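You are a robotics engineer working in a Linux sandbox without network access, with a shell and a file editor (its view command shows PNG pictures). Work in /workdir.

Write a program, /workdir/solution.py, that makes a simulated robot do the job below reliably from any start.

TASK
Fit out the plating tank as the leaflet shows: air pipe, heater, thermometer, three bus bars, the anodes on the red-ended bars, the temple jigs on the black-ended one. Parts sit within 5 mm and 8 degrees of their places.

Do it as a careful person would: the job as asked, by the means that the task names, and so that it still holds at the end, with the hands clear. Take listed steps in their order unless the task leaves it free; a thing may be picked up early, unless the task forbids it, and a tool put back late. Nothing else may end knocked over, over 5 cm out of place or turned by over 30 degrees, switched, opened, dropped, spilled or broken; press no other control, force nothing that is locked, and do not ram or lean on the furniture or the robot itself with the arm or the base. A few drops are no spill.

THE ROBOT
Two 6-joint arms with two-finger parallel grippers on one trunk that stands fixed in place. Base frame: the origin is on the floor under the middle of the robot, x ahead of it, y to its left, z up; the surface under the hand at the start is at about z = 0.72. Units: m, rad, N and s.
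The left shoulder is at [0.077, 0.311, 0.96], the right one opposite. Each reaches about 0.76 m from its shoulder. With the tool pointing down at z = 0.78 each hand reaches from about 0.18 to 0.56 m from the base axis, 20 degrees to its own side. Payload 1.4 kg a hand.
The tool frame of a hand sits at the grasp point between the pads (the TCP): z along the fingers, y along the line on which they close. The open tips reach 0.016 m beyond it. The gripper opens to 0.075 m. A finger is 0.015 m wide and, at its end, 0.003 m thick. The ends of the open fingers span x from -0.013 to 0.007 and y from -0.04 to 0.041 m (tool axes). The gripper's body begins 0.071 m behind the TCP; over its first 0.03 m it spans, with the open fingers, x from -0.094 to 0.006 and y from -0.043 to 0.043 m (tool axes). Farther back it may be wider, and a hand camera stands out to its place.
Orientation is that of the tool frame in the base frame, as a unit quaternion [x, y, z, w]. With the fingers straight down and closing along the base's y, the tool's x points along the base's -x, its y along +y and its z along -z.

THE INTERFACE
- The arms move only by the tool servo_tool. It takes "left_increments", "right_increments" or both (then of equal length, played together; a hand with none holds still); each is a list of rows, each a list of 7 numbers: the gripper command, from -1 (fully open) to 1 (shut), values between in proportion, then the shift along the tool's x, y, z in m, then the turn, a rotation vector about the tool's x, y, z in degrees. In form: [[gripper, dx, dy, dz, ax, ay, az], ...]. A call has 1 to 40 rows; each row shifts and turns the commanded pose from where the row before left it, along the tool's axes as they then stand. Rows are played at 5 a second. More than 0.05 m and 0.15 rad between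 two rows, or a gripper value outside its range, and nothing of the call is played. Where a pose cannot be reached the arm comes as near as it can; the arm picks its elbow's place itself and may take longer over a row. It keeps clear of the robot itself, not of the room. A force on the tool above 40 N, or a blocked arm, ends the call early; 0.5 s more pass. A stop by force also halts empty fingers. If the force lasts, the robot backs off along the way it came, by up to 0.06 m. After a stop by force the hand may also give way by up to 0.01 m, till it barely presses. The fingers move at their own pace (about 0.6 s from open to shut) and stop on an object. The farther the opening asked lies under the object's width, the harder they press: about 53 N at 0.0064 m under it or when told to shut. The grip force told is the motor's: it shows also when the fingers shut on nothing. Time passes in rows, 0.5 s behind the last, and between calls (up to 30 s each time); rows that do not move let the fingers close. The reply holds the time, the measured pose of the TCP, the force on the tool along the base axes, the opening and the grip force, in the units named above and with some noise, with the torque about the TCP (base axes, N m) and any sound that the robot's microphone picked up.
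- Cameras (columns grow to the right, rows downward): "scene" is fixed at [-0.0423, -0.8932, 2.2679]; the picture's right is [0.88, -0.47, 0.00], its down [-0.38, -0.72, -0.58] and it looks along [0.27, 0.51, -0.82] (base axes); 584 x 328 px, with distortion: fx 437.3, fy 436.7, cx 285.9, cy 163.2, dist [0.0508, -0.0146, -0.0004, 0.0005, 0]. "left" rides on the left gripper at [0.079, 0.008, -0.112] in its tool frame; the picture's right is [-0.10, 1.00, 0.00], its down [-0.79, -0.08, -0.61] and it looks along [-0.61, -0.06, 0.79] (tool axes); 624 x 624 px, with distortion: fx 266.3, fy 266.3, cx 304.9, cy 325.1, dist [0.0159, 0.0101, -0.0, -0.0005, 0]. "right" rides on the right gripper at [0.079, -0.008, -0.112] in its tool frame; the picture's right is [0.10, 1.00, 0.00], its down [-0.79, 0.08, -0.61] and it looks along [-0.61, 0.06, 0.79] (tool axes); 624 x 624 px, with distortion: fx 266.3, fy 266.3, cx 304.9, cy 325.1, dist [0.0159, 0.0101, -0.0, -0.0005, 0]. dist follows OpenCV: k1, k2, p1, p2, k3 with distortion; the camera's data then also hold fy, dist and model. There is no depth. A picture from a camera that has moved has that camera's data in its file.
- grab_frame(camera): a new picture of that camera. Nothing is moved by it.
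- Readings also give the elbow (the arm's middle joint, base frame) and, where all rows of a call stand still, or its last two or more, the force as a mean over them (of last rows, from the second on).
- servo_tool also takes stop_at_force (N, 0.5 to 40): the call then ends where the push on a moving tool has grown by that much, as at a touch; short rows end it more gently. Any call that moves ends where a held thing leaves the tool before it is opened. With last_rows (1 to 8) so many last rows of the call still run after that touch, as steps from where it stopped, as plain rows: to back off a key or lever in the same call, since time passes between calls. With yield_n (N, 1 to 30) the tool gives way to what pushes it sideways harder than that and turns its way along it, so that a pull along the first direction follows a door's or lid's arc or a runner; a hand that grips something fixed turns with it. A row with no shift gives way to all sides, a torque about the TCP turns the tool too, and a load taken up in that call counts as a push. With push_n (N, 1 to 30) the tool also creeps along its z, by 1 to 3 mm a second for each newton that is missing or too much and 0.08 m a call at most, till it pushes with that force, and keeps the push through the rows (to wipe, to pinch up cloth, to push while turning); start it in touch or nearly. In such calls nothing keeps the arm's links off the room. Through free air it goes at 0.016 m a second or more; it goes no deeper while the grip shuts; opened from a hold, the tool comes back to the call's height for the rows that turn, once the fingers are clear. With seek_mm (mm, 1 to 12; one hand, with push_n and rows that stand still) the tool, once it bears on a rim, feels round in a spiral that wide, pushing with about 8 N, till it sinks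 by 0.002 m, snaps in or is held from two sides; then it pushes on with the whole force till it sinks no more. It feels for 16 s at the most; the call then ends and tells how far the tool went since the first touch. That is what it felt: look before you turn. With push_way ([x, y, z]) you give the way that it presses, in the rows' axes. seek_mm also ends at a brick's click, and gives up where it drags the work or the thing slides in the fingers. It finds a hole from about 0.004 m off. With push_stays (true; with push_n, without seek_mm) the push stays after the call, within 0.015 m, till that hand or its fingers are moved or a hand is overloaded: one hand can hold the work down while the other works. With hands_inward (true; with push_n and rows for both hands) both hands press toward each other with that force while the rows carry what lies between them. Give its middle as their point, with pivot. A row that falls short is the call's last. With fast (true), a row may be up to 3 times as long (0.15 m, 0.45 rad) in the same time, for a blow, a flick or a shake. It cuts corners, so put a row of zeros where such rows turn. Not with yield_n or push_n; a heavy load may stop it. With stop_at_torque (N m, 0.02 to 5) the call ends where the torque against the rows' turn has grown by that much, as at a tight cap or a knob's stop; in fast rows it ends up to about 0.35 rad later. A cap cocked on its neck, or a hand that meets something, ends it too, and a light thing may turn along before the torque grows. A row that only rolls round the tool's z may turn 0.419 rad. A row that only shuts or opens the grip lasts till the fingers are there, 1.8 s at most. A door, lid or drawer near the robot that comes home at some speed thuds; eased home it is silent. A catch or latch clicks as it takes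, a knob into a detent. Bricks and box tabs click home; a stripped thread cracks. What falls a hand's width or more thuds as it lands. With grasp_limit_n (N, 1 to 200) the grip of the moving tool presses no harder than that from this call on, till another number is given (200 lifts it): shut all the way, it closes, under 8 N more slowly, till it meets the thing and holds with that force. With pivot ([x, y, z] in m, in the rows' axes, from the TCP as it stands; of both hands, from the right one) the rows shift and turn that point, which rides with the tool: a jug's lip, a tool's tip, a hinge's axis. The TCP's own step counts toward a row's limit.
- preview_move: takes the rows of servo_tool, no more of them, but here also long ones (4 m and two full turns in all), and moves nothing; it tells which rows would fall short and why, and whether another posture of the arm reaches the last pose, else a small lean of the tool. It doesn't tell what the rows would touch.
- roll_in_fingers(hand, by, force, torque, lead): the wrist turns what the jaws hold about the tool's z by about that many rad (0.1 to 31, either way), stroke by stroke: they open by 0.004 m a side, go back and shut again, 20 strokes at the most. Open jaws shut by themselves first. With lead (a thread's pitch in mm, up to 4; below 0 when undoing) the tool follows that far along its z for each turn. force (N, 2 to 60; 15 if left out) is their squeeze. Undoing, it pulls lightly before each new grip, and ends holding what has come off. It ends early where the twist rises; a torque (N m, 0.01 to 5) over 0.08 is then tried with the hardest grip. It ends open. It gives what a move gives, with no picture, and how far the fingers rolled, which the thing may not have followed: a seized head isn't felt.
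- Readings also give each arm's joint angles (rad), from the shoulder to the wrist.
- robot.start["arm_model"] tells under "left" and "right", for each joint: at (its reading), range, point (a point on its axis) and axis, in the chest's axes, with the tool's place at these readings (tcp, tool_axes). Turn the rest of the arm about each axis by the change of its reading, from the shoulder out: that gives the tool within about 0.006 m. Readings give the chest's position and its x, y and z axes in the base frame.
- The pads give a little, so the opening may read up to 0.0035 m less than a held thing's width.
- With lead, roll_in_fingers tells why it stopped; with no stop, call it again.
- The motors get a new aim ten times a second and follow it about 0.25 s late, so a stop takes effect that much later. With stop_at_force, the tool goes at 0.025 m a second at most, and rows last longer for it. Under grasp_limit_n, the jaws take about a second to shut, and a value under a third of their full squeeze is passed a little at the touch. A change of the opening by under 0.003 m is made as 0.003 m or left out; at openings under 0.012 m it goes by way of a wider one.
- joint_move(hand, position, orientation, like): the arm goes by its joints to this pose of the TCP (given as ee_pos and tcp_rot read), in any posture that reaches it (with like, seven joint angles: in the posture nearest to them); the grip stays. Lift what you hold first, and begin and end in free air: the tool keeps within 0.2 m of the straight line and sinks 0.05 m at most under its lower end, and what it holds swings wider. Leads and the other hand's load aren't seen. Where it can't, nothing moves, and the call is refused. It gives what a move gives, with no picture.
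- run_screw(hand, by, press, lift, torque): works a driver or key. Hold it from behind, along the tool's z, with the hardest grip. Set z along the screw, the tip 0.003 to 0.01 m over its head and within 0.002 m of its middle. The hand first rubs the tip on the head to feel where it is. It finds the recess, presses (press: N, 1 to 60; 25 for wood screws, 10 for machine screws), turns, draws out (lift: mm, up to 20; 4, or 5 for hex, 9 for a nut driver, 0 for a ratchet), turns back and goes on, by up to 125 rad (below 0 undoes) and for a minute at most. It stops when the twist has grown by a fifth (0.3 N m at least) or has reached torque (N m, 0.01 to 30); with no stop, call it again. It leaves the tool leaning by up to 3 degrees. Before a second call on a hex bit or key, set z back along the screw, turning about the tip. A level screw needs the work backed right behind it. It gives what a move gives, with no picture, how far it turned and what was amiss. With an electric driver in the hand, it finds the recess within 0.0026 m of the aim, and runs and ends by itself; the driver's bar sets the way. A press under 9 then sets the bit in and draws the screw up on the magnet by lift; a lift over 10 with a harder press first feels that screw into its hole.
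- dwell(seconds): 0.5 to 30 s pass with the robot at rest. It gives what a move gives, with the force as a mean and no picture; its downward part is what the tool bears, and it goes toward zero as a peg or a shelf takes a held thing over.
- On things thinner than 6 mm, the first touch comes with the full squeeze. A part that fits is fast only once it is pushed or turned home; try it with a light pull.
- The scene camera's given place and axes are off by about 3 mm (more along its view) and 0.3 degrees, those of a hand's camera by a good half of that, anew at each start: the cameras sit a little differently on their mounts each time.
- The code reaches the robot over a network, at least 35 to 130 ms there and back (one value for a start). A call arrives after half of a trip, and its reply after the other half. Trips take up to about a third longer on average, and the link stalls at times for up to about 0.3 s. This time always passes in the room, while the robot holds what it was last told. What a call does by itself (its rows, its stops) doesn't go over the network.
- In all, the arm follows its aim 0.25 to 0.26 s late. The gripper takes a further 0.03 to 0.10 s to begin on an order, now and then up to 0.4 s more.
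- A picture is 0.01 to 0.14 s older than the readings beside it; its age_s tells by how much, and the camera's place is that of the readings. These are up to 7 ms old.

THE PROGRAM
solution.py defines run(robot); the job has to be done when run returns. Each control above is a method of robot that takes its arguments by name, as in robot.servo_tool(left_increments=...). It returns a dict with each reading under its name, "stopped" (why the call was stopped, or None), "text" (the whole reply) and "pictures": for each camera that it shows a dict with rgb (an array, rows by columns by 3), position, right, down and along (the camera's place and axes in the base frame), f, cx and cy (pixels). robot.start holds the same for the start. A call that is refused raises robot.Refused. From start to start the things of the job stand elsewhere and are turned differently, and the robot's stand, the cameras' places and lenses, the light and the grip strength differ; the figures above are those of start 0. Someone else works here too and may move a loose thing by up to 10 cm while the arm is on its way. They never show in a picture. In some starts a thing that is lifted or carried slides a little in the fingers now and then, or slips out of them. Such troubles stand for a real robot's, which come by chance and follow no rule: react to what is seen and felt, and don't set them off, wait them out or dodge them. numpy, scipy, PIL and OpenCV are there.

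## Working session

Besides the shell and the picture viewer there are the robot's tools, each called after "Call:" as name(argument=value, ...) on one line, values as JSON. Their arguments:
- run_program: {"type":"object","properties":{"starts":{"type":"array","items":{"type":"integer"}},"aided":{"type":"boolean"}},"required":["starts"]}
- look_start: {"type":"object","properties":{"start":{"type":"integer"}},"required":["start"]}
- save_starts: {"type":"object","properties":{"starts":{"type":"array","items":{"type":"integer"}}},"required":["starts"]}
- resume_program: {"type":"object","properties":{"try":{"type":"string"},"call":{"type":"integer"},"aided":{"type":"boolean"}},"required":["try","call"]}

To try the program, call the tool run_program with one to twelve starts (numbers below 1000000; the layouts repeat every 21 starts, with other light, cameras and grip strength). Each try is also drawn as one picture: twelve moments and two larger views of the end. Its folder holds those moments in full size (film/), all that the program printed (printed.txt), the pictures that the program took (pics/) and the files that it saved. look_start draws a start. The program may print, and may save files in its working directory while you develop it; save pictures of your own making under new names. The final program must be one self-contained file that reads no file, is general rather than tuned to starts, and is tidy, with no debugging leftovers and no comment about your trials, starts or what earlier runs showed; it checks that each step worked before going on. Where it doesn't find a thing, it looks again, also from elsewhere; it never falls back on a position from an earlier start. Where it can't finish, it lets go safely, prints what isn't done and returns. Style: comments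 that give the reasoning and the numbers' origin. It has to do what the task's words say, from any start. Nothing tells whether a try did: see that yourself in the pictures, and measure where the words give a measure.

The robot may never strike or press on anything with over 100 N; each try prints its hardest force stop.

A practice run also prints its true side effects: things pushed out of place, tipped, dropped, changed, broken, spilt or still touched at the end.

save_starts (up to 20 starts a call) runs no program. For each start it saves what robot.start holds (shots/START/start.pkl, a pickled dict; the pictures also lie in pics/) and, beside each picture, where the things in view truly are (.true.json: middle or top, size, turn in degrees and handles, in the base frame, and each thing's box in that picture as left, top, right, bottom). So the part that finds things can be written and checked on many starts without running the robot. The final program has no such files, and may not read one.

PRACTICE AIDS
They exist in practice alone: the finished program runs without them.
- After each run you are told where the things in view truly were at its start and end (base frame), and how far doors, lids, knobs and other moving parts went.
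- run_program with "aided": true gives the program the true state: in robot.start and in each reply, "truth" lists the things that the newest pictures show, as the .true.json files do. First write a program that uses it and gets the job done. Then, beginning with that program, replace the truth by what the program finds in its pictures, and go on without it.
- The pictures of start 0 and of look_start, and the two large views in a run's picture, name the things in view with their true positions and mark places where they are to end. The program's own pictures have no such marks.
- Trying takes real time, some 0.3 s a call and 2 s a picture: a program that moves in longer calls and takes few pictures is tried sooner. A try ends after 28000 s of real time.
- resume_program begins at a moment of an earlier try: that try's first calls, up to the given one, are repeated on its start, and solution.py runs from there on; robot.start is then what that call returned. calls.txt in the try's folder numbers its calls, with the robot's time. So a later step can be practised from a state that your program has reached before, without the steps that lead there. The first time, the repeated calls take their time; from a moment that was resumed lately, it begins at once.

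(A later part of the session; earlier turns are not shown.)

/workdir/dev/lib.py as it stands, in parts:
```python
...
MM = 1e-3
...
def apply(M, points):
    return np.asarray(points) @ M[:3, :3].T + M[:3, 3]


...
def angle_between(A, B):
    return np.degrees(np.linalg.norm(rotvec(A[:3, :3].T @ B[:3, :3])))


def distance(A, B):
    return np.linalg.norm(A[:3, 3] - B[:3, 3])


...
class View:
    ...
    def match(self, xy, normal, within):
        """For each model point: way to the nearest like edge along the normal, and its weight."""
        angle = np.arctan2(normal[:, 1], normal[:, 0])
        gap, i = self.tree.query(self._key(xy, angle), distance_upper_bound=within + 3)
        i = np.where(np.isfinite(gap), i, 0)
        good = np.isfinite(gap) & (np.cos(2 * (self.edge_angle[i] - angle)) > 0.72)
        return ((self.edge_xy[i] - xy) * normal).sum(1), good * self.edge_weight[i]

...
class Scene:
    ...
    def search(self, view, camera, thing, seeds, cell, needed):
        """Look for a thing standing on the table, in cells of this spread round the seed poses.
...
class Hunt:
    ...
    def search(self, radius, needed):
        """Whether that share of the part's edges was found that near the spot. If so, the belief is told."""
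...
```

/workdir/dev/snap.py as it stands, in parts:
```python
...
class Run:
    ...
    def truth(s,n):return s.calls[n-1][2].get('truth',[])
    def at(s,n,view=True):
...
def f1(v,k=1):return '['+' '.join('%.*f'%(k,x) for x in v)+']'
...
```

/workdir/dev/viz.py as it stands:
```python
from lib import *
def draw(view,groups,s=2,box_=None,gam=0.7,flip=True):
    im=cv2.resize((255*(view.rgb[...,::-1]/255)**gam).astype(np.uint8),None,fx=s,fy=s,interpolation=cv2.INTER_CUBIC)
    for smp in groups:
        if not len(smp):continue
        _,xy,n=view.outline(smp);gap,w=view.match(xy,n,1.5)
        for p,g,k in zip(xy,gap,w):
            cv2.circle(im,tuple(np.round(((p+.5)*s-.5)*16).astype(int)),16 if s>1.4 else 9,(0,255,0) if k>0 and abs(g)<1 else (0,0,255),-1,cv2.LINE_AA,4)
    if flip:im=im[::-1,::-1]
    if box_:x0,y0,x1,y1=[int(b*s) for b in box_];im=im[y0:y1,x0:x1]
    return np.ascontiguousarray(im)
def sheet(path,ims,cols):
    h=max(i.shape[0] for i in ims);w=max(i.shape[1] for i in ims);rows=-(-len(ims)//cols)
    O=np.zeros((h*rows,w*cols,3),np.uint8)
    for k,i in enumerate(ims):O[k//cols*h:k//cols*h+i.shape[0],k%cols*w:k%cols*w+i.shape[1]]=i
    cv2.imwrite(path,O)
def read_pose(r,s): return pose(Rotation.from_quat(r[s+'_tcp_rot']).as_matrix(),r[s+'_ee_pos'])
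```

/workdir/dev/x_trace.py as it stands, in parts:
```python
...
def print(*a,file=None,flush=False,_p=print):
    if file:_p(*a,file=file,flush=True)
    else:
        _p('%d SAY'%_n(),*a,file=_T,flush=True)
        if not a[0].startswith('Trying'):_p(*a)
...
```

View /workdir/v/a.png

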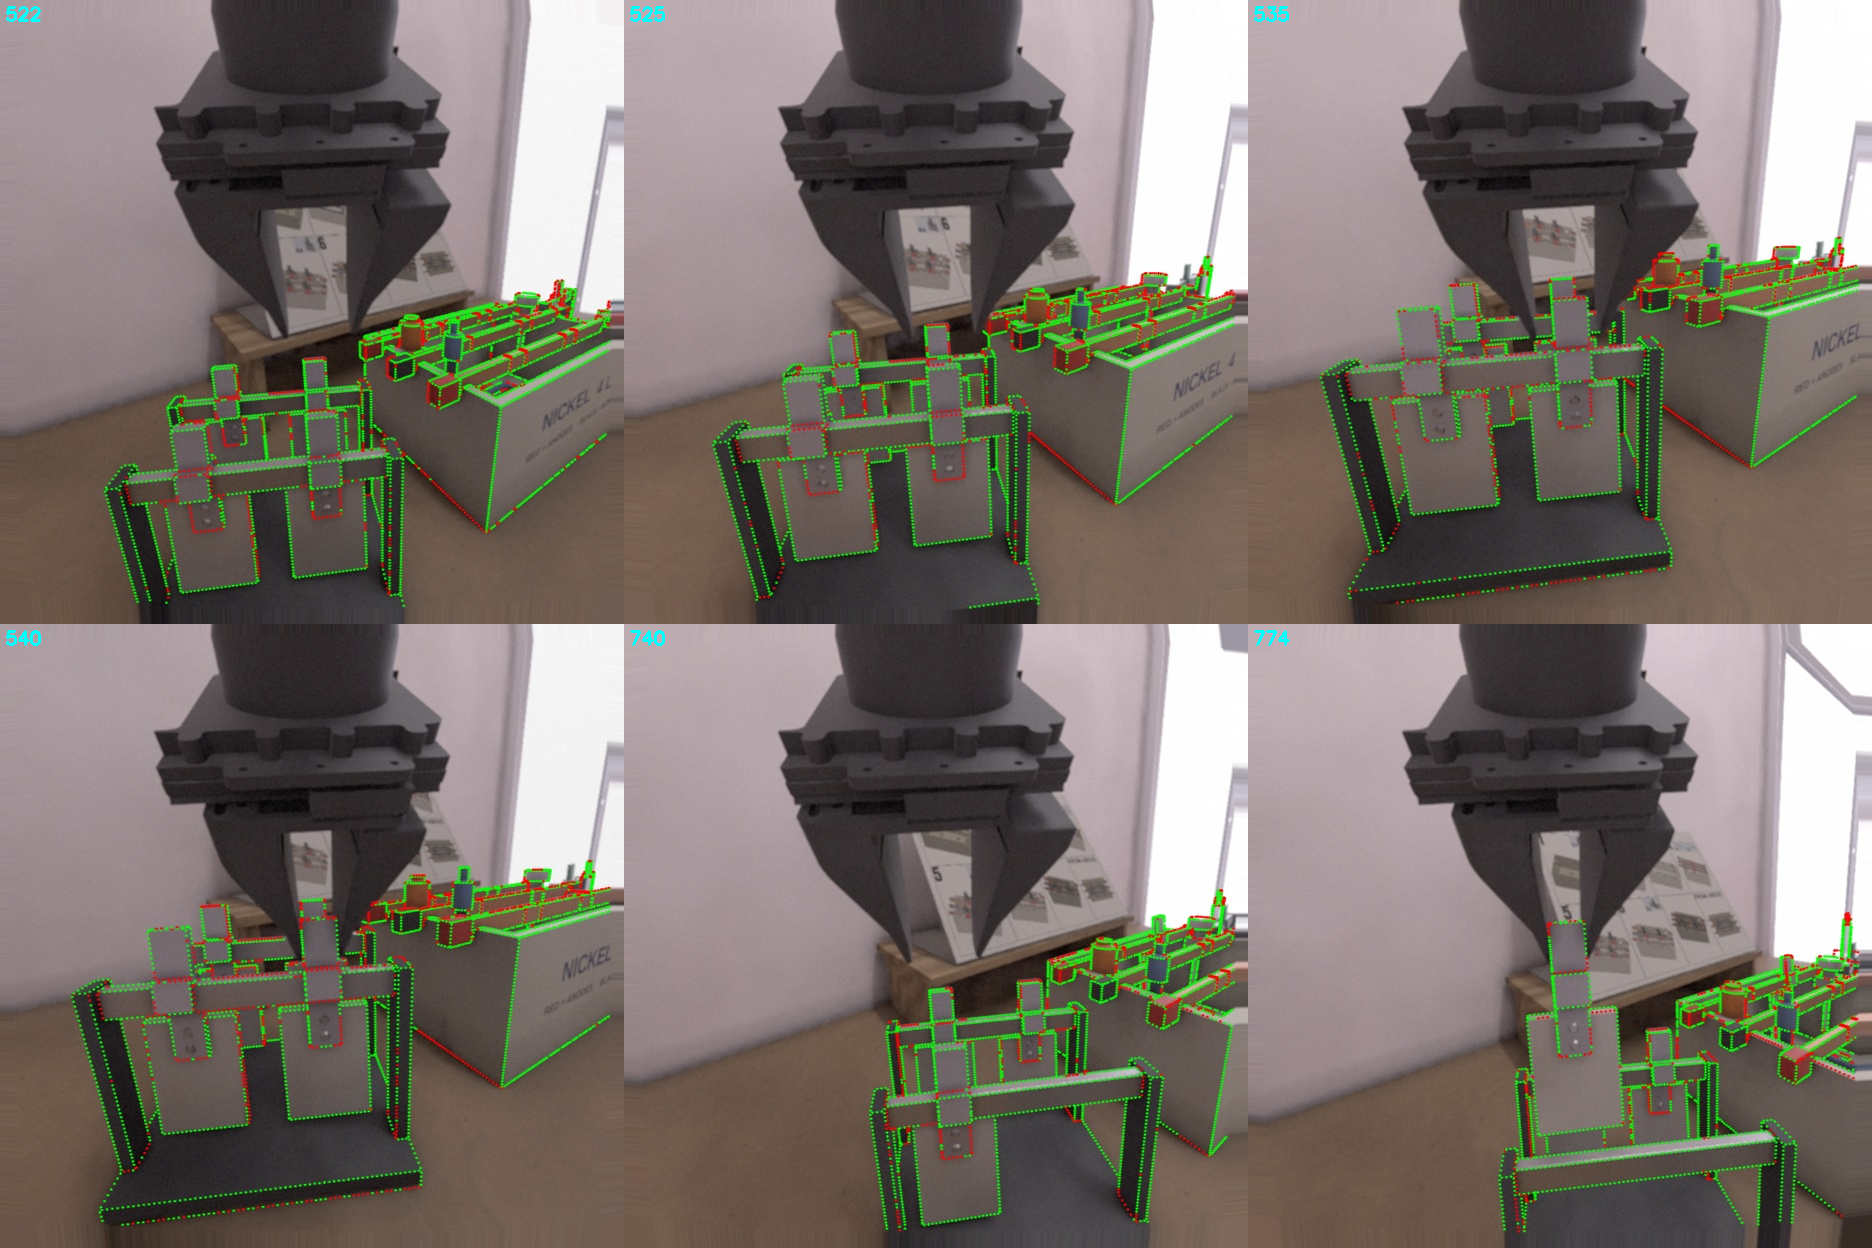

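```bash
cd /workdir && cat src/30_vision.py
```

```text
# --------------------------------------------------------------------- vision

BINS = 12  # edge directions, 15 degrees apart


def camera_pose(picture):
    axes = np.array([picture["right"], picture["down"], picture["along"]], float).T
    return pose(Rotation.from_matrix(axes).as_matrix(), picture["position"])


class View:
    """One undistorted picture with its edge points and the pose of its camera."""

    def __init__(self, picture):
        rgb = picture["rgb"]
        self.height, self.width = rgb.shape[:2]
        self.f = np.array([picture["f"], picture.get("fy", picture["f"])])
        self.c = np.array([picture["cx"], picture["cy"]])
        K = np.array([[self.f[0], 0, self.c[0]], [0, self.f[1], self.c[1]], [0, 0, 1]])
        mx, my = cv2.initUndistortRectifyMap(K, np.array(picture.get("dist", np.zeros(5)), float),
                                             None, K, (self.width, self.height), cv2.CV_32FC1)
        self.rgb = cv2.remap(rgb.astype(np.float32), mx, my, cv2.INTER_CUBIC,
                             borderMode=cv2.BORDER_REPLICATE).clip(1, 255)
        self.usable = (mx > 3) & (my > 3) & (mx < self.width - 4) & (my < self.height - 4)
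        self.pose = camera_pose(picture)
        self._find_edges()
        self._gaps, self._maps = None, {}

    def _find_edges(self):
        # The square root evens out the contrast of dark and bright things. Colour is
        # grainier than brightness, so it is smoothed more and counts for less.
        root = np.sqrt(self.rgb)
        grey = root @ np.float32([0.3, 0.55, 0.15])
        layers = [(grey, 0.8), (0.7 * (root[..., 0] - root[..., 1]), 1.1),
                  (0.5 * (root[..., 2] - grey), 1.1)]
        xx = yy = xy = 0
        for layer, sigma in layers:
            layer = cv2.GaussianBlur(layer, (0, 0), sigma)
            gx, gy = cv2.Scharr(layer, -1, 1, 0) / 32, cv2.Scharr(layer, -1, 0, 1) / 32
            xx, yy, xy = xx + gx * gx, yy + gy * gy, xy + gx * gy
        power = np.sqrt((xx + yy + np.hypot(xx - yy, 2 * xy)) / 2)
        angle = np.arctan2(2 * cv2.blur(xy, (3, 3)), cv2.blur(xx - yy, (3, 3))) / 2
        nx, ny = np.cos(angle), np.sin(angle)
        x, y = np.meshgrid(np.arange(self.width, dtype=np.float32), np.arange(self.height, dtype=np.float32))
        ahead, behind = (cv2.remap(power, x + s * nx, y + s * ny, cv2.INTER_CUBIC) for s in (1, -1))
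        floor = max(2.8 * np.median(power), 0.05)  # most pixels show grain alone
        peak = (power > ahead) & (power >= behind) & (power > floor) & self.usable
        off = 0.5 * (behind - ahead)[peak] / (behind + ahead - 2 * power)[peak]
        self.edge_xy = np.c_[x[peak] + off * nx[peak], y[peak] + off * ny[peak]]
        self.edge_angle = angle[peak]
        self.edge_weight = np.minimum(power[peak] / (3 * floor), 1)
        self.tree = cKDTree(self._key(self.edge_xy, self.edge_angle))

    @staticmethod
    def _key(xy, angle):
        """Place and direction as one point, so that 15 degrees count as 2.5 pixels."""
        return np.c_[xy, 5 * np.cos(2 * angle), 5 * np.sin(2 * angle)]

    def match(self, xy, normal, within):
        """For each model point: way to the nearest like edge along the normal, and its weight."""
        angle = np.arctan2(normal[:, 1], normal[:, 0])
        gap, i = self.tree.query(self._key(xy, angle), distance_upper_bound=within + 3)
        i = np.where(np.isfinite(gap), i, 0)
        good = np.isfinite(gap) & (np.cos(2 * (self.edge_angle[i] - angle)) > 0.72)
        return ((self.edge_xy[i] - xy) * normal).sum(1), good * self.edge_weight[i]

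    def forget(self, samples):
        """Disregard from now on the edges that these samples account for."""
        _, xy, normal = self.outline(samples)
        for near in self.tree.query_ball_point(self._key(xy, np.arctan2(normal[:, 1], normal[:, 0])), 2.5):
            self.edge_weight[near] = 0
        self._gaps, self._maps = None, {}

    def response(self, sigma):
        """Per direction, how near an edge is, less the local mean so that clutter earns nothing."""
        if self._gaps is None:
            x, y = np.round(self.edge_xy).astype(int).T
            self._gaps = []
            for k in range(BINS):
                near = (np.cos(2 * (self.edge_angle - k * np.pi / BINS)) > 0.88) & (self.edge_weight > 0.45)
                free = np.ones((self.height, self.width), np.uint8)
                free[y[near], x[near]] = 0
                self._gaps.append(np.minimum(cv2.distanceTransform(free, cv2.DIST_L2, 3), 99))
        if sigma not in self._maps:
            maps = [np.exp(np.float32(-0.5 / sigma ** 2) * gap * gap) for gap in self._gaps]
            self._maps[sigma] = np.array([(m - cv2.blur(m, (41, 41))) * self.usable for m in maps])
        return self._maps[sigma]

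    def pixels(self, camera_points):
        return camera_points[..., :2] / np.maximum(camera_points[..., 2:], 1e-3) * self.f + self.c

    def project(self, points):
        return self.pixels(apply(inv(self.pose), points))

    def inside(self, xy):
        x, y = np.round(xy.clip(-1, 9999)).astype(int).T
        within = (x >= 0) & (y >= 0) & (x < self.width) & (y < self.height)
        return within & self.usable[y * within, x * within]

    def outline(self, samples):
        """Camera-frame points, their pixels and their normals, for samples (point, tangent, radius)."""
        to_camera = inv(self.pose)
        p, t = apply(to_camera, samples[:, :3]), samples[:, 3:6] @ to_camera[:3, :3].T
        p = p + samples[:, 6:7] * unit(np.cross(t, p))
        along = t[:, :2] * p[:, 2:] - p[:, :2] * t[:, 2:]
        return p, self.pixels(p), unit(along[:, ::-1] * [-1, 1])

    def visible(self, things, others=()):
        """The edge samples of the things (shape, pose) that this view shows, in the room's frame."""
        samples = np.vstack([moved(shape.samples, M) for shape, M in things])
        p, xy, _ = self.outline(samples)
        tangent = samples[:, 3:6] @ self.pose[:3, :3]
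        slant = np.linalg.norm(np.cross(tangent, unit(p)), axis=1)
        # Samples crowd together on far or foreshortened edges: keep one per 2 pixels or so.
        spacing = 2.5 * MM * slant * self.f[0] / np.maximum(p[:, 2], 1e-3)
        keep = (p[:, 2] > 0.02) & self.inside(xy) & (np.arange(len(p)) * 0.618 % 1 < spacing / 2)
        samples, points = samples[keep], apply(self.pose, p[keep])
        keep = ~self.hidden(points, things) & ~self.hidden(points, others, 0.5 * MM)
        return samples[keep]

    def hidden(self, points, things, grow=-0.25 * MM):
        hidden = np.zeros(len(points), bool)
        eye = self.pose[:3, 3]
        ways = unit(points - eye)
        for shape, M in things:
            centre = apply(M, shape.centre) - eye
            ahead = np.maximum(ways @ centre, 0)
            near = ~hidden & (centre @ centre - ahead ** 2 < shape.size ** 2)
            if near.any():
                hidden[near] = shape.hides(apply(inv(M), eye), apply(inv(M), points[near]), grow)
        return hidden

    def hits(self, samples):
        """For each sample, how surely an edge lies within about a pixel of it: 0 to 1."""
        _, xy, normal = self.outline(samples)
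        gap, weight = self.match(xy, normal, 1.5)
        return np.exp(-0.5 * (gap / 0.8) ** 2) * (weight > 0)

    def slopes(self, samples, frame):
        """Pixels and normals of the samples, and their gain along the normal per small motion of frame."""
        p, xy, normal = self.outline(samples)
        to_frame = inv(frame) @ self.pose
        pull = np.c_[normal * self.f, -(normal * (xy - self.c)).sum(1)] / p[:, 2:] @ to_frame[:3, :3].T
        return xy, normal, np.c_[pull, np.cross(apply(to_frame, p), pull)]

    def fit(self, groups, frames, spread, x, scale):
        """Move each frame so that its group of samples lies on edges.

        spread is the covariance of all the motions beforehand, x a guess at them that is good
        to scale pixels. Returns the motions, their covariance, and the moved groups."""
        prior, local = np.linalg.inv(spread), [moved(samples, inv(M)) for samples, M in zip(groups, frames)]
        for scale in [s for s in (6, 3, 1.5) if s < 2 * scale] + [0.7]:
            for _ in range(5):
                poses = frames @ screw(x.reshape(-1, 6))
                groups = [moved(samples, M) for samples, M in zip(local, poses)]
                xy, normal, J = zip(*map(self.slopes, groups, poses))
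                (gap, weight), J = self.match(np.vstack(xy), np.vstack(normal), 2.5 * scale), block_diag(*J)
                # Neighbouring samples share their errors, so each counts for a fifth.
                weight = 0.2 * weight / (1 + (gap / scale) ** 2) ** 2 / scale ** 2
                information = J.T * weight @ J + prior
                step = np.linalg.solve(information, J.T @ (weight * gap) - prior @ x)
                x = x + step
                if np.abs(J @ step).max() < 0.1 * scale:
                    break
        return x, np.linalg.inv(information), groups

    def guesses(self, samples, frame, spread, count, budget=6000, within=np.inf):
        """The likeliest motions of frame as (score, motion, pixels to which it is good).

        They come from a grid over 2.5 standard deviations, laid out along the motions
        that show most in the picture and as fine as the budget allows. within says to
        how many pixels the frame's place in the picture is known already."""
        J, root = self.slopes(samples, frame)[2], np.linalg.cholesky(spread)
        axes = root @ np.linalg.eigh(root.T @ J.T @ J @ root)[1]
        # A motion may show in a few edges alone, such as the ends of a bar: go by those.
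        gains, step = 0.6 * np.percentile(np.abs(J @ axes), 96, axis=0) + 1e-9, 2.0
        ranges = 1 / np.hypot(1 / gains, 1 / within)
        if ranges.max() < 1.2:
            return [(0.0, np.zeros(6), 1.5)]
        while np.prod(2 * (2.5 * ranges // step) + 1) > 2 * budget:
            step *= 1.4
        grid = np.stack(np.meshgrid(*[np.arange(-n, n + 1) for n in 2.5 * ranges // step]), -1).reshape(-1, 6)
        grid = grid[np.linalg.norm(grid * step / ranges, axis=1) < 2.7]
        motions = grid * step / gains @ axes.T
        scores = self.scores(moved(samples, inv(frame)), frame @ screw(motions), self.response(0.6 * step))
        return [(scores[i], motions[i], 0.7 * step) for i in best_apart(scores, grid, 2.5, count)]

    def fine_guesses(self, samples, frame, spread, within):
        """The same, with a finer grid round each coarse guess."""
        result = []
        for score, x, scale in self.guesses(samples, frame, spread, 4, within=within):
            if scale > 2:
                there = frame @ screw(x)
                score, more, scale = self.guesses(moved(samples, there @ inv(frame)), there, spread, 1,
                                                  3000, 0.8 * scale)[0]
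                x = x + more
            result.append((x, scale))
        return result

    def scores(self, samples, poses, maps):
        """For many poses at once, how well a thing's samples meet edges."""
        samples = samples[::len(samples) // 200 + 1]
        p = self.outline(moved(samples, poses[len(poses) // 2]))[0]
        p = apply(inv(poses[len(poses) // 2]) @ self.pose, p)
        ends = np.vstack([p, p + MM * samples[:, 3:6]])
        ends = np.c_[ends, np.ones(len(ends))].T.astype(np.float32)
        lens = np.array([[self.f[0], 0, self.c[0]], [0, self.f[1], self.c[1]], [0, 0, 1]]) @ inv(self.pose)[:3]
        result, n = [], len(p)
        for batch in np.array_split((lens @ poses).astype(np.float32), len(poses) // 500 + 1):
            x, y, z = (batch.reshape(-1, 4) @ ends).reshape(len(batch), 3, -1).transpose(1, 0, 2)
            x, y = x / z.clip(1e-3), y / z.clip(1e-3)
            k = np.rint(np.arctan2(x[:, n:] - x[:, :n], y[:, :n] - y[:, n:]) * (BINS / np.pi)).astype(int) % BINS
            x, y = (np.rint(a[:, :n].clip(0, size - 1)).astype(int) for a, size in ((x, self.width), (y, self.height)))
            result.append(maps[k, y, x].mean(1))
        return np.concatenate(result)

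    def colours(self, points, others=()):
        """The colours at those of the points that can be seen."""
        xy = self.project(points)
        x, y = np.round(xy[self.inside(xy) & ~self.hidden(points, others)]).astype(int).T
        return self.rgb[y, x]


def moved(samples, M):
    return np.c_[apply(M, samples[:, :3]), samples[:, 3:6] @ M[:3, :3].T, samples[:, 6]]


def best_apart(scores, grid, gap, count):
    """Indices of the best scores whose grid points lie at least gap apart."""
    scores, chosen = scores.copy(), []
    while len(chosen) < count and np.isfinite(scores.max()):
        chosen.append(int(scores.argmax()))
        scores[np.linalg.norm(grid - grid[chosen[-1]], axis=1) < gap] = -np.inf
    return chosen
```

```bash
cd /workdir && cat > dev/t53.py <<'EOF'
# jumps of fixtures in the belief, against the truth
import sys,time,glob,os;sys.path.insert(0,'/workdir/dev')
from snap import *
for d in sorted(sum([glob.glob('/workdir/runs/%s*'%a) for a in sys.argv[1:]],[])):
    name=os.path.basename(d)
    if not os.path.exists(d+'/snap.pkl'):continue
    R=Run(name);last={};ns=sorted(R.snaps);true={}
    for prev,n in zip([None]+ns,ns):
        j,arm=R.at(n,False)
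        for f in j.scene.fixtures:
            M=f.pose
            if f.lost:continue
            if f in last and (distance(M,last[f])>0.008 or angle_between(M,last[f])>4):
                T=None
                for m in range(prev,len(R.calls)):
                    T=[t for t in R.truth(m) if t['name'].endswith(f.name)]
                    if T:break
                c=apply(M,f.shape.centre);c0=apply(last[f],f.shape.centre)
                print(name,prev,R.snaps[prev]['side'][0],f.name,'jump %.0f mm %.0f deg'%(distance(M,last[f])/MM,angle_between(M,last[f])),
                      'err before %.0f after %.0f'%(np.linalg.norm((T[0]['centre']-c0)[:2])/MM,np.linalg.norm((T[0]['centre']-c)[:2])/MM) if T else '',flush=True)
            last[f]=M
EOF
OMP_NUM_THREADS=1 python3 dev/t53.py 022 023 024 025 026 027
```

```text
022_start17 34 r tank jump 22 mm 3 deg err before 2 after 23
022_start17 50 r tank jump 25 mm 3 deg err before 24 after 3
022_start22 10 r tank jump 11 mm 2 deg err before 10 after 2
022_start22 295 l anode stand jump 15 mm 0 deg err before 1 after 15
022_start22 326 l anode stand jump 14 mm 1 deg err before 13 after 1
022_start22 348 l anode stand jump 15 mm 0 deg err before 1 after 15
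022_start22 381 l anode stand jump 13 mm 1 deg err before 13 after 1
022_start28 361 r jig stand jump 15 mm 0 deg err before 1 after 14
022_start28 401 r jig stand jump 15 mm 0 deg err before 1 after 15
022_start28 427 r jig stand jump 13 mm 1 deg err before 13 after 1
022_start28 448 r jig stand jump 16 mm 0 deg err before 1 after 15
022_start28 573 l anode stand jump 15 mm 0 deg err before 1 after 15
022_start29 10 r tank jump 22 mm 3 deg err before 21 after 2
022_start29 10 r anode stand jump 11 mm 3 deg err before 11 after 2
022_start31 10 r tank jump 8 mm 1 deg err before 7 after 1
022_start34 10 r tank jump 10 mm 1 deg err before 9 after 2
022_start34 182 l anode stand jump 17 mm 1 deg err before 2 after 19
022_start34 190 r anode stand jump 14 mm 2 deg err before 19 after 5
022_start34 294 r jig stand jump 15 mm 0 deg err before 0 after 15
022_start34 321 r jig stand jump 14 mm 2 deg err before 16 after 2
022_start34 343 r jig stand jump 16 mm 0 deg err before 2 after 17
022_start34 366 r jig stand jump 10 mm 1 deg err before 17 after 7
022_start34 388 r jig stand jump 15 mm 0 deg err before 7 after 22
022_start34 428 r jig stand jump 16 mm 0 deg err before 8 after 24
022_start34 452 r jig stand jump 11 mm 2 deg err before 22 after 11
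022_start34 473 r jig stand jump 14 mm 0 deg err before 12 after 26
022_start34 1147 r jig stand jump 71 mm 0 deg err before 14 after 70
022_start34 1292 l jig stand jump 70 mm 0 deg err before 70 after 4
022_start34 1356 r jig stand jump 11 mm 0 deg err before 3 after 14
022_start34 1406 r jig stand jump 10 mm 0 deg err before 12 after 2
022_start42 10 r tank jump 9 mm 2 deg err before 6 after 4
022_start42 377 r heater holder jump 59 mm 30 deg err before 3 after 56
022_start42 385 r heater holder jump 45 mm 0 deg err before 56 after 28
022_start42 389 r heater holder jump 30 mm 30 deg err before 28 after 3
022_start42 449 l anode stand jump 16 mm 0 deg err before 1 after 15
022_start42 479 l anode stand jump 15 mm 1 deg err before 15 after 0
022_start45 10 r tank jump 18 mm 3 deg err before 16 after 2
022_start45 10 r anode stand jump 11 mm 3 deg err before 9 after 2
022_start45 271 r jig stand jump 15 mm 0 deg err before 1 after 15
023_start23 10 r tank jump 19 mm 3 deg err before 19 after 1
023_start23 1014 l tank jump 184 mm 9 deg err before 1 after 183
023_start23 1038 l tank jump 161 mm 8 deg err before 182 after 31
023_start23 1040 l tank jump 26 mm 0 deg err before 31 after 5
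023_start46 10 r tank jump 10 mm 2 deg err before 9 after 3
023_start46 176 l anode stand jump 70 mm 0 deg err before 3 after 72
023_start46 190 r anode stand jump 70 mm 0 deg err before 72 after 3
023_start49 382 r jig stand jump 38 mm 2 deg err before 38 after 0
023_start49 1705 l tank jump 58 mm 13 deg err before 1 after 58
023_start49 1733 l tank jump 57 mm 14 deg err before 58 after 1
023_start55 10 r tank jump 10 mm 1 deg err before 8 after 3
023_start55 385 r jig stand jump 14 mm 0 deg err before 12 after 2
023_start55 1095 r jig stand jump 71 mm 0 deg err before 9 after 70
023_start55 1191 r jig stand jump 70 mm 0 deg err before 70 after 2
024_start66 10 r tank jump 17 mm 3 deg err before 15 after 2
024_start66 10 r anode stand jump 9 mm 3 deg err before 8 after 2
024_start66 283 r jig stand jump 22 mm 0 deg err before 21 after 1
024_start70 337 r jig stand jump 24 mm 1 deg err before 23 after 1
024_start76 10 r tank jump 9 mm 1 deg err before 9 after 0
024_start76 157 l anode stand jump 23 mm 3 deg err before 0 after 23
024_start76 160 l anode stand jump 22 mm 3 deg err before 23 after 1
024_start76 306 r jig stand jump 24 mm 1 deg err before 23 after 2
025_start44 10 r tank jump 16 mm 2 deg err before 17 after 3
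025_start44 868 l anode stand jump 19 mm 7 deg err before 1 after 19
025_start44 872 r anode stand jump 19 mm 7 deg err before 19 after 1
025_start47 10 r tank jump 20 mm 3 deg err before 19 after 1
025_start47 10 r anode stand jump 11 mm 3 deg err before 11 after 2
025_start47 401 r heater holder jump 146 mm 17 deg err before 1 after 147
025_start47 412 r heater holder jump 146 mm 17 deg err before 146 after 1
025_start48 121 l jig stand jump 94 mm 13 deg err before 0 after 94
025_start48 911 l jig stand jump 94 mm 13 deg err before 94 after 1
025_start48 914 l anode stand jump 85 mm 1 deg err before 2 after 83
025_start48 918 r anode stand jump 84 mm 1 deg err before 83 after 2
025_start48 957 l anode stand jump 89 mm 1 deg err before 2 after 87
025_start48 961 r anode stand jump 89 mm 2 deg err before 87 after 2
025_start48 999 l anode stand jump 70 mm 3 deg err before 2 after 68
025_start48 1003 r anode stand jump 70 mm 3 deg err before 68 after 2
025_start48 1083 l anode stand jump 73 mm 3 deg err before 2 after 71
025_start48 1087 r anode stand jump 73 mm 3 deg err before 71 after 2
025_start48 1125 l anode stand jump 88 mm 2 deg err before 2 after 86
025_start48 1129 r anode stand jump 88 mm 2 deg err before 86 after 2
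025_start48 1749 l tank jump 8 mm 1 deg err before 1 after 7
025_start48 1862 l anode stand jump 68 mm 1 deg err before 1 after 69
025_start48 1869 r anode stand jump 70 mm 0 deg err before 70 after 1
025_start48 1904 l anode stand jump 71 mm 2 deg err before 1 after 71
025_start48 1908 r anode stand jump 71 mm 2 deg err before 71 after 1
025_start48 1936 l anode stand jump 67 mm 1 deg err before 1 after 68
025_start48 1940 l anode stand jump 67 mm 1 deg err before 68 after 1
025_start48 1946 l anode stand jump 71 mm 1 deg err before 0 after 71
025_start48 1953 r anode stand jump 70 mm 0 deg err before 70 after 1
025_start48 1988 l anode stand jump 88 mm 1 deg err before 0 after 88
025_start48 1992 r anode stand jump 88 mm 1 deg err before 88 after 0
025_start48 2140 l anode stand jump 98 mm 18 deg err before 0 after 98
025_start48 2224 r anode stand jump 98 mm 18 deg err before 98 after 0
025_start48 2236 l anode stand jump 106 mm 17 deg err before 0 after 106
025_start48 2405 r anode stand jump 103 mm 27 deg err before 106 after 7
025_start48 2416 r anode stand jump 7 mm 44 deg err before 7 after 0
025_start50 10 r tank jump 23 mm 3 deg err before 24 after 1
025_start50 10 r anode stand jump 12 mm 3 deg err before 12 after 0
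026_start51 316 r tank jump 8 mm 1 deg err before 6 after 2
026_start51 1061 r jig stand jump 69 mm 0 deg err before 1 after 68
026_start51 1170 r jig stand jump 68 mm 0 deg err before 68 after 1
026_start53 10 r tank jump 19 mm 3 deg err before 16 after 3
026_start53 10 r anode stand jump 8 mm 3 deg err before 7 after 1
026_start56 10 r tank jump 13 mm 2 deg err before 13 after 2
026_start57 389 r heater holder jump 14 mm 13 deg err before 1 after 12
026_start57 393 r heater holder jump 14 mm 14 deg err before 12 after 3
026_start60 10 r tank jump 23 mm 3 deg err before 23 after 0
026_start60 10 r anode stand jump 13 mm 3 deg err before 13 after 1
026_start61 10 r tank jump 22 mm 3 deg err before 21 after 0
026_start61 10 r anode stand jump 10 mm 3 deg err before 9 after 2
026_start63 360 r heater holder jump 157 mm 7 deg err before 3 after 159
026_start63 389 r heater holder jump 155 mm 7 deg err before 159 after 4
027_start58 34 r heater holder jump 9 mm 29 deg err before 1 after 9
027_start58 52 r heater holder jump 9 mm 29 deg err before 8 after 2
027_start64 10 r tank jump 8 mm 1 deg err before 5 after 4
027_start64 1139 l anode stand jump 50 mm 12 deg err before 49 after 1
027_start65 10 r tank jump 14 mm 2 deg err before 15 after 1
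027_start65 402 r heater holder jump 73 mm 3 deg err before 1 after 74
027_start65 429 r heater holder jump 75 mm 3 deg err before 76 after 1
027_start67 175 l anode stand jump 71 mm 1 deg err before 2 after 72
027_start67 190 r anode stand jump 71 mm 1 deg err before 72 after 2
027_start68 10 r tank jump 19 mm 3 deg err before 22 after 3
027_start68 10 r anode stand jump 10 mm 3 deg err before 12 after 2
027_start68 525 l jig stand jump 146 mm 9 deg err before 1 after 145
027_start68 740 l jig stand jump 103 mm 2 deg err before 146 after 245
027_start68 774 l jig stand jump 266 mm 1 deg err before 252 after 517
027_start68 917 l jig stand jump 38 mm 1 deg err before 520 after 558
027_start69 95 l jig stand jump 85 mm 14 deg err before 1 after 85
027_start69 507 l jig stand jump 87 mm 14 deg err before 85 after 2
027_start71 10 r tank jump 23 mm 4 deg err before 20 after 4
027_start71 10 r anode stand jump 11 mm 4 deg err before 8 after 4
027_start74 10 r tank jump 17 mm 3 deg err before 14 after 4
027_start75 361 r heater holder jump 153 mm 6 deg err before 1 after 154
027_start75 389 r heater holder jump 153 mm 6 deg err before 154 after 3
027_start77 42 r tank jump 8 mm 0 deg err before 3 after 10
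027_start77 436 r heater holder jump 152 mm 14 deg err before 2 after 153
027_start77 510 l heater holder jump 116 mm 8 deg err before 152 after 268
```

```bash
cd /workdir && cat > dev/t54.py <<'EOF'
# true moves of fixtures
import sys,time,glob,os,re;sys.path.insert(0,'/workdir/dev')
from snap import *
for d in sorted(sum([glob.glob('/workdir/runs/%s*'%a) for a in sys.argv[1:]],[])):
    name=os.path.basename(d)
    if not os.path.exists(d+'/snap.pkl'):continue
    R=Run(name);last={}
    ev=[(int(l.split()[0]),l.strip()) for l in open(d+'/trace.txt') if re.match(r'\d+ (PICK|PUT|AUDIT|FIND)',l)]
    for m in range(1,len(R.calls)+1):
        try:T=R.truth(m)
        except Exception:continue
        for t in T:
            if not re.search('tank$|stand|holder|rest',t['name']):continue
            c=np.array(t['centre'])
            if t['name'] in last and np.linalg.norm(c-last[t['name']][0])>.007:
                print(name,last[t['name']][1],'-',m,t['name'],f1((c-last[t['name']][0])/MM,0),[e for k,e in ev if k<=m][-2:],flush=True)
            last[t['name']]=c,m
EOF
OMP_NUM_THREADS=1 python3 dev/t54.py 021 022 023 024 025 026 027 | cut -c1-230
```

```text
023_start49 369 - 370 jig stand [-8 -35 2] ['305 PUT bus bar tank u 0 v 48 lean 28', '349 PICK jig stand right az 180 tilt 25 lean 0']
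023_start55 371 - 372 jig stand [-5 -5 1] ['347 FIND jig stand', '350 PICK jig stand right az 0 tilt 25 lean 0']
024_start66 267 - 268 jig stand [-8 -19 1] ['222 FIND thermometer', '244 PICK jig stand right az 180 tilt 25 lean 0']
024_start70 323 - 324 jig stand [-8 -20 2] ['278 FIND far red bar', '300 PICK jig stand right az 180 tilt 25 lean 0']
024_start76 290 - 291 jig stand [-11 -18 2] ['245 FIND thermometer', '267 PICK jig stand right az 180 tilt 16 lean 0']
027_start64 1106 - 1107 anode stand [0 5 6] ['1007 PUT anode tank u 49 v -49 lean 0', '1052 PICK anode left az 90 tilt 49 lean 0']
027_start64 1110 - 1111 anode stand [2 6 7] ['1007 PUT anode tank u 49 v -49 lean 0', '1052 PICK anode left az 90 tilt 49 lean 0']
027_start64 1114 - 1115 anode stand [1 0 10] ['1007 PUT anode tank u 49 v -49 lean 0', '1052 PICK anode left az 90 tilt 49 lean 0']
027_start64 1118 - 1119 anode stand [1 0 10] ['1007 PUT anode tank u 49 v -49 lean 0', '1052 PICK anode left az 90 tilt 49 lean 0']
027_start64 1122 - 1123 anode stand [2 0 12] ['1007 PUT anode tank u 49 v -49 lean 0', '1052 PICK anode left az 90 tilt 49 lean 0']
027_start64 1126 - 1127 anode stand [0 0 10] ['1007 PUT anode tank u 49 v -49 lean 0', '1052 PICK anode left az 90 tilt 49 lean 0']
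027_start64 1130 - 1131 anode stand [2 0 11] ['1007 PUT anode tank u 49 v -49 lean 0', '1052 PICK anode left az 90 tilt 49 lean 0']
027_start64 1136 - 1182 anode stand [1 23 -74] ['1136 PUT anode tank u -51 v -49 lean 0', '1181 PICK jig right az 90 tilt 31 lean 0']
```

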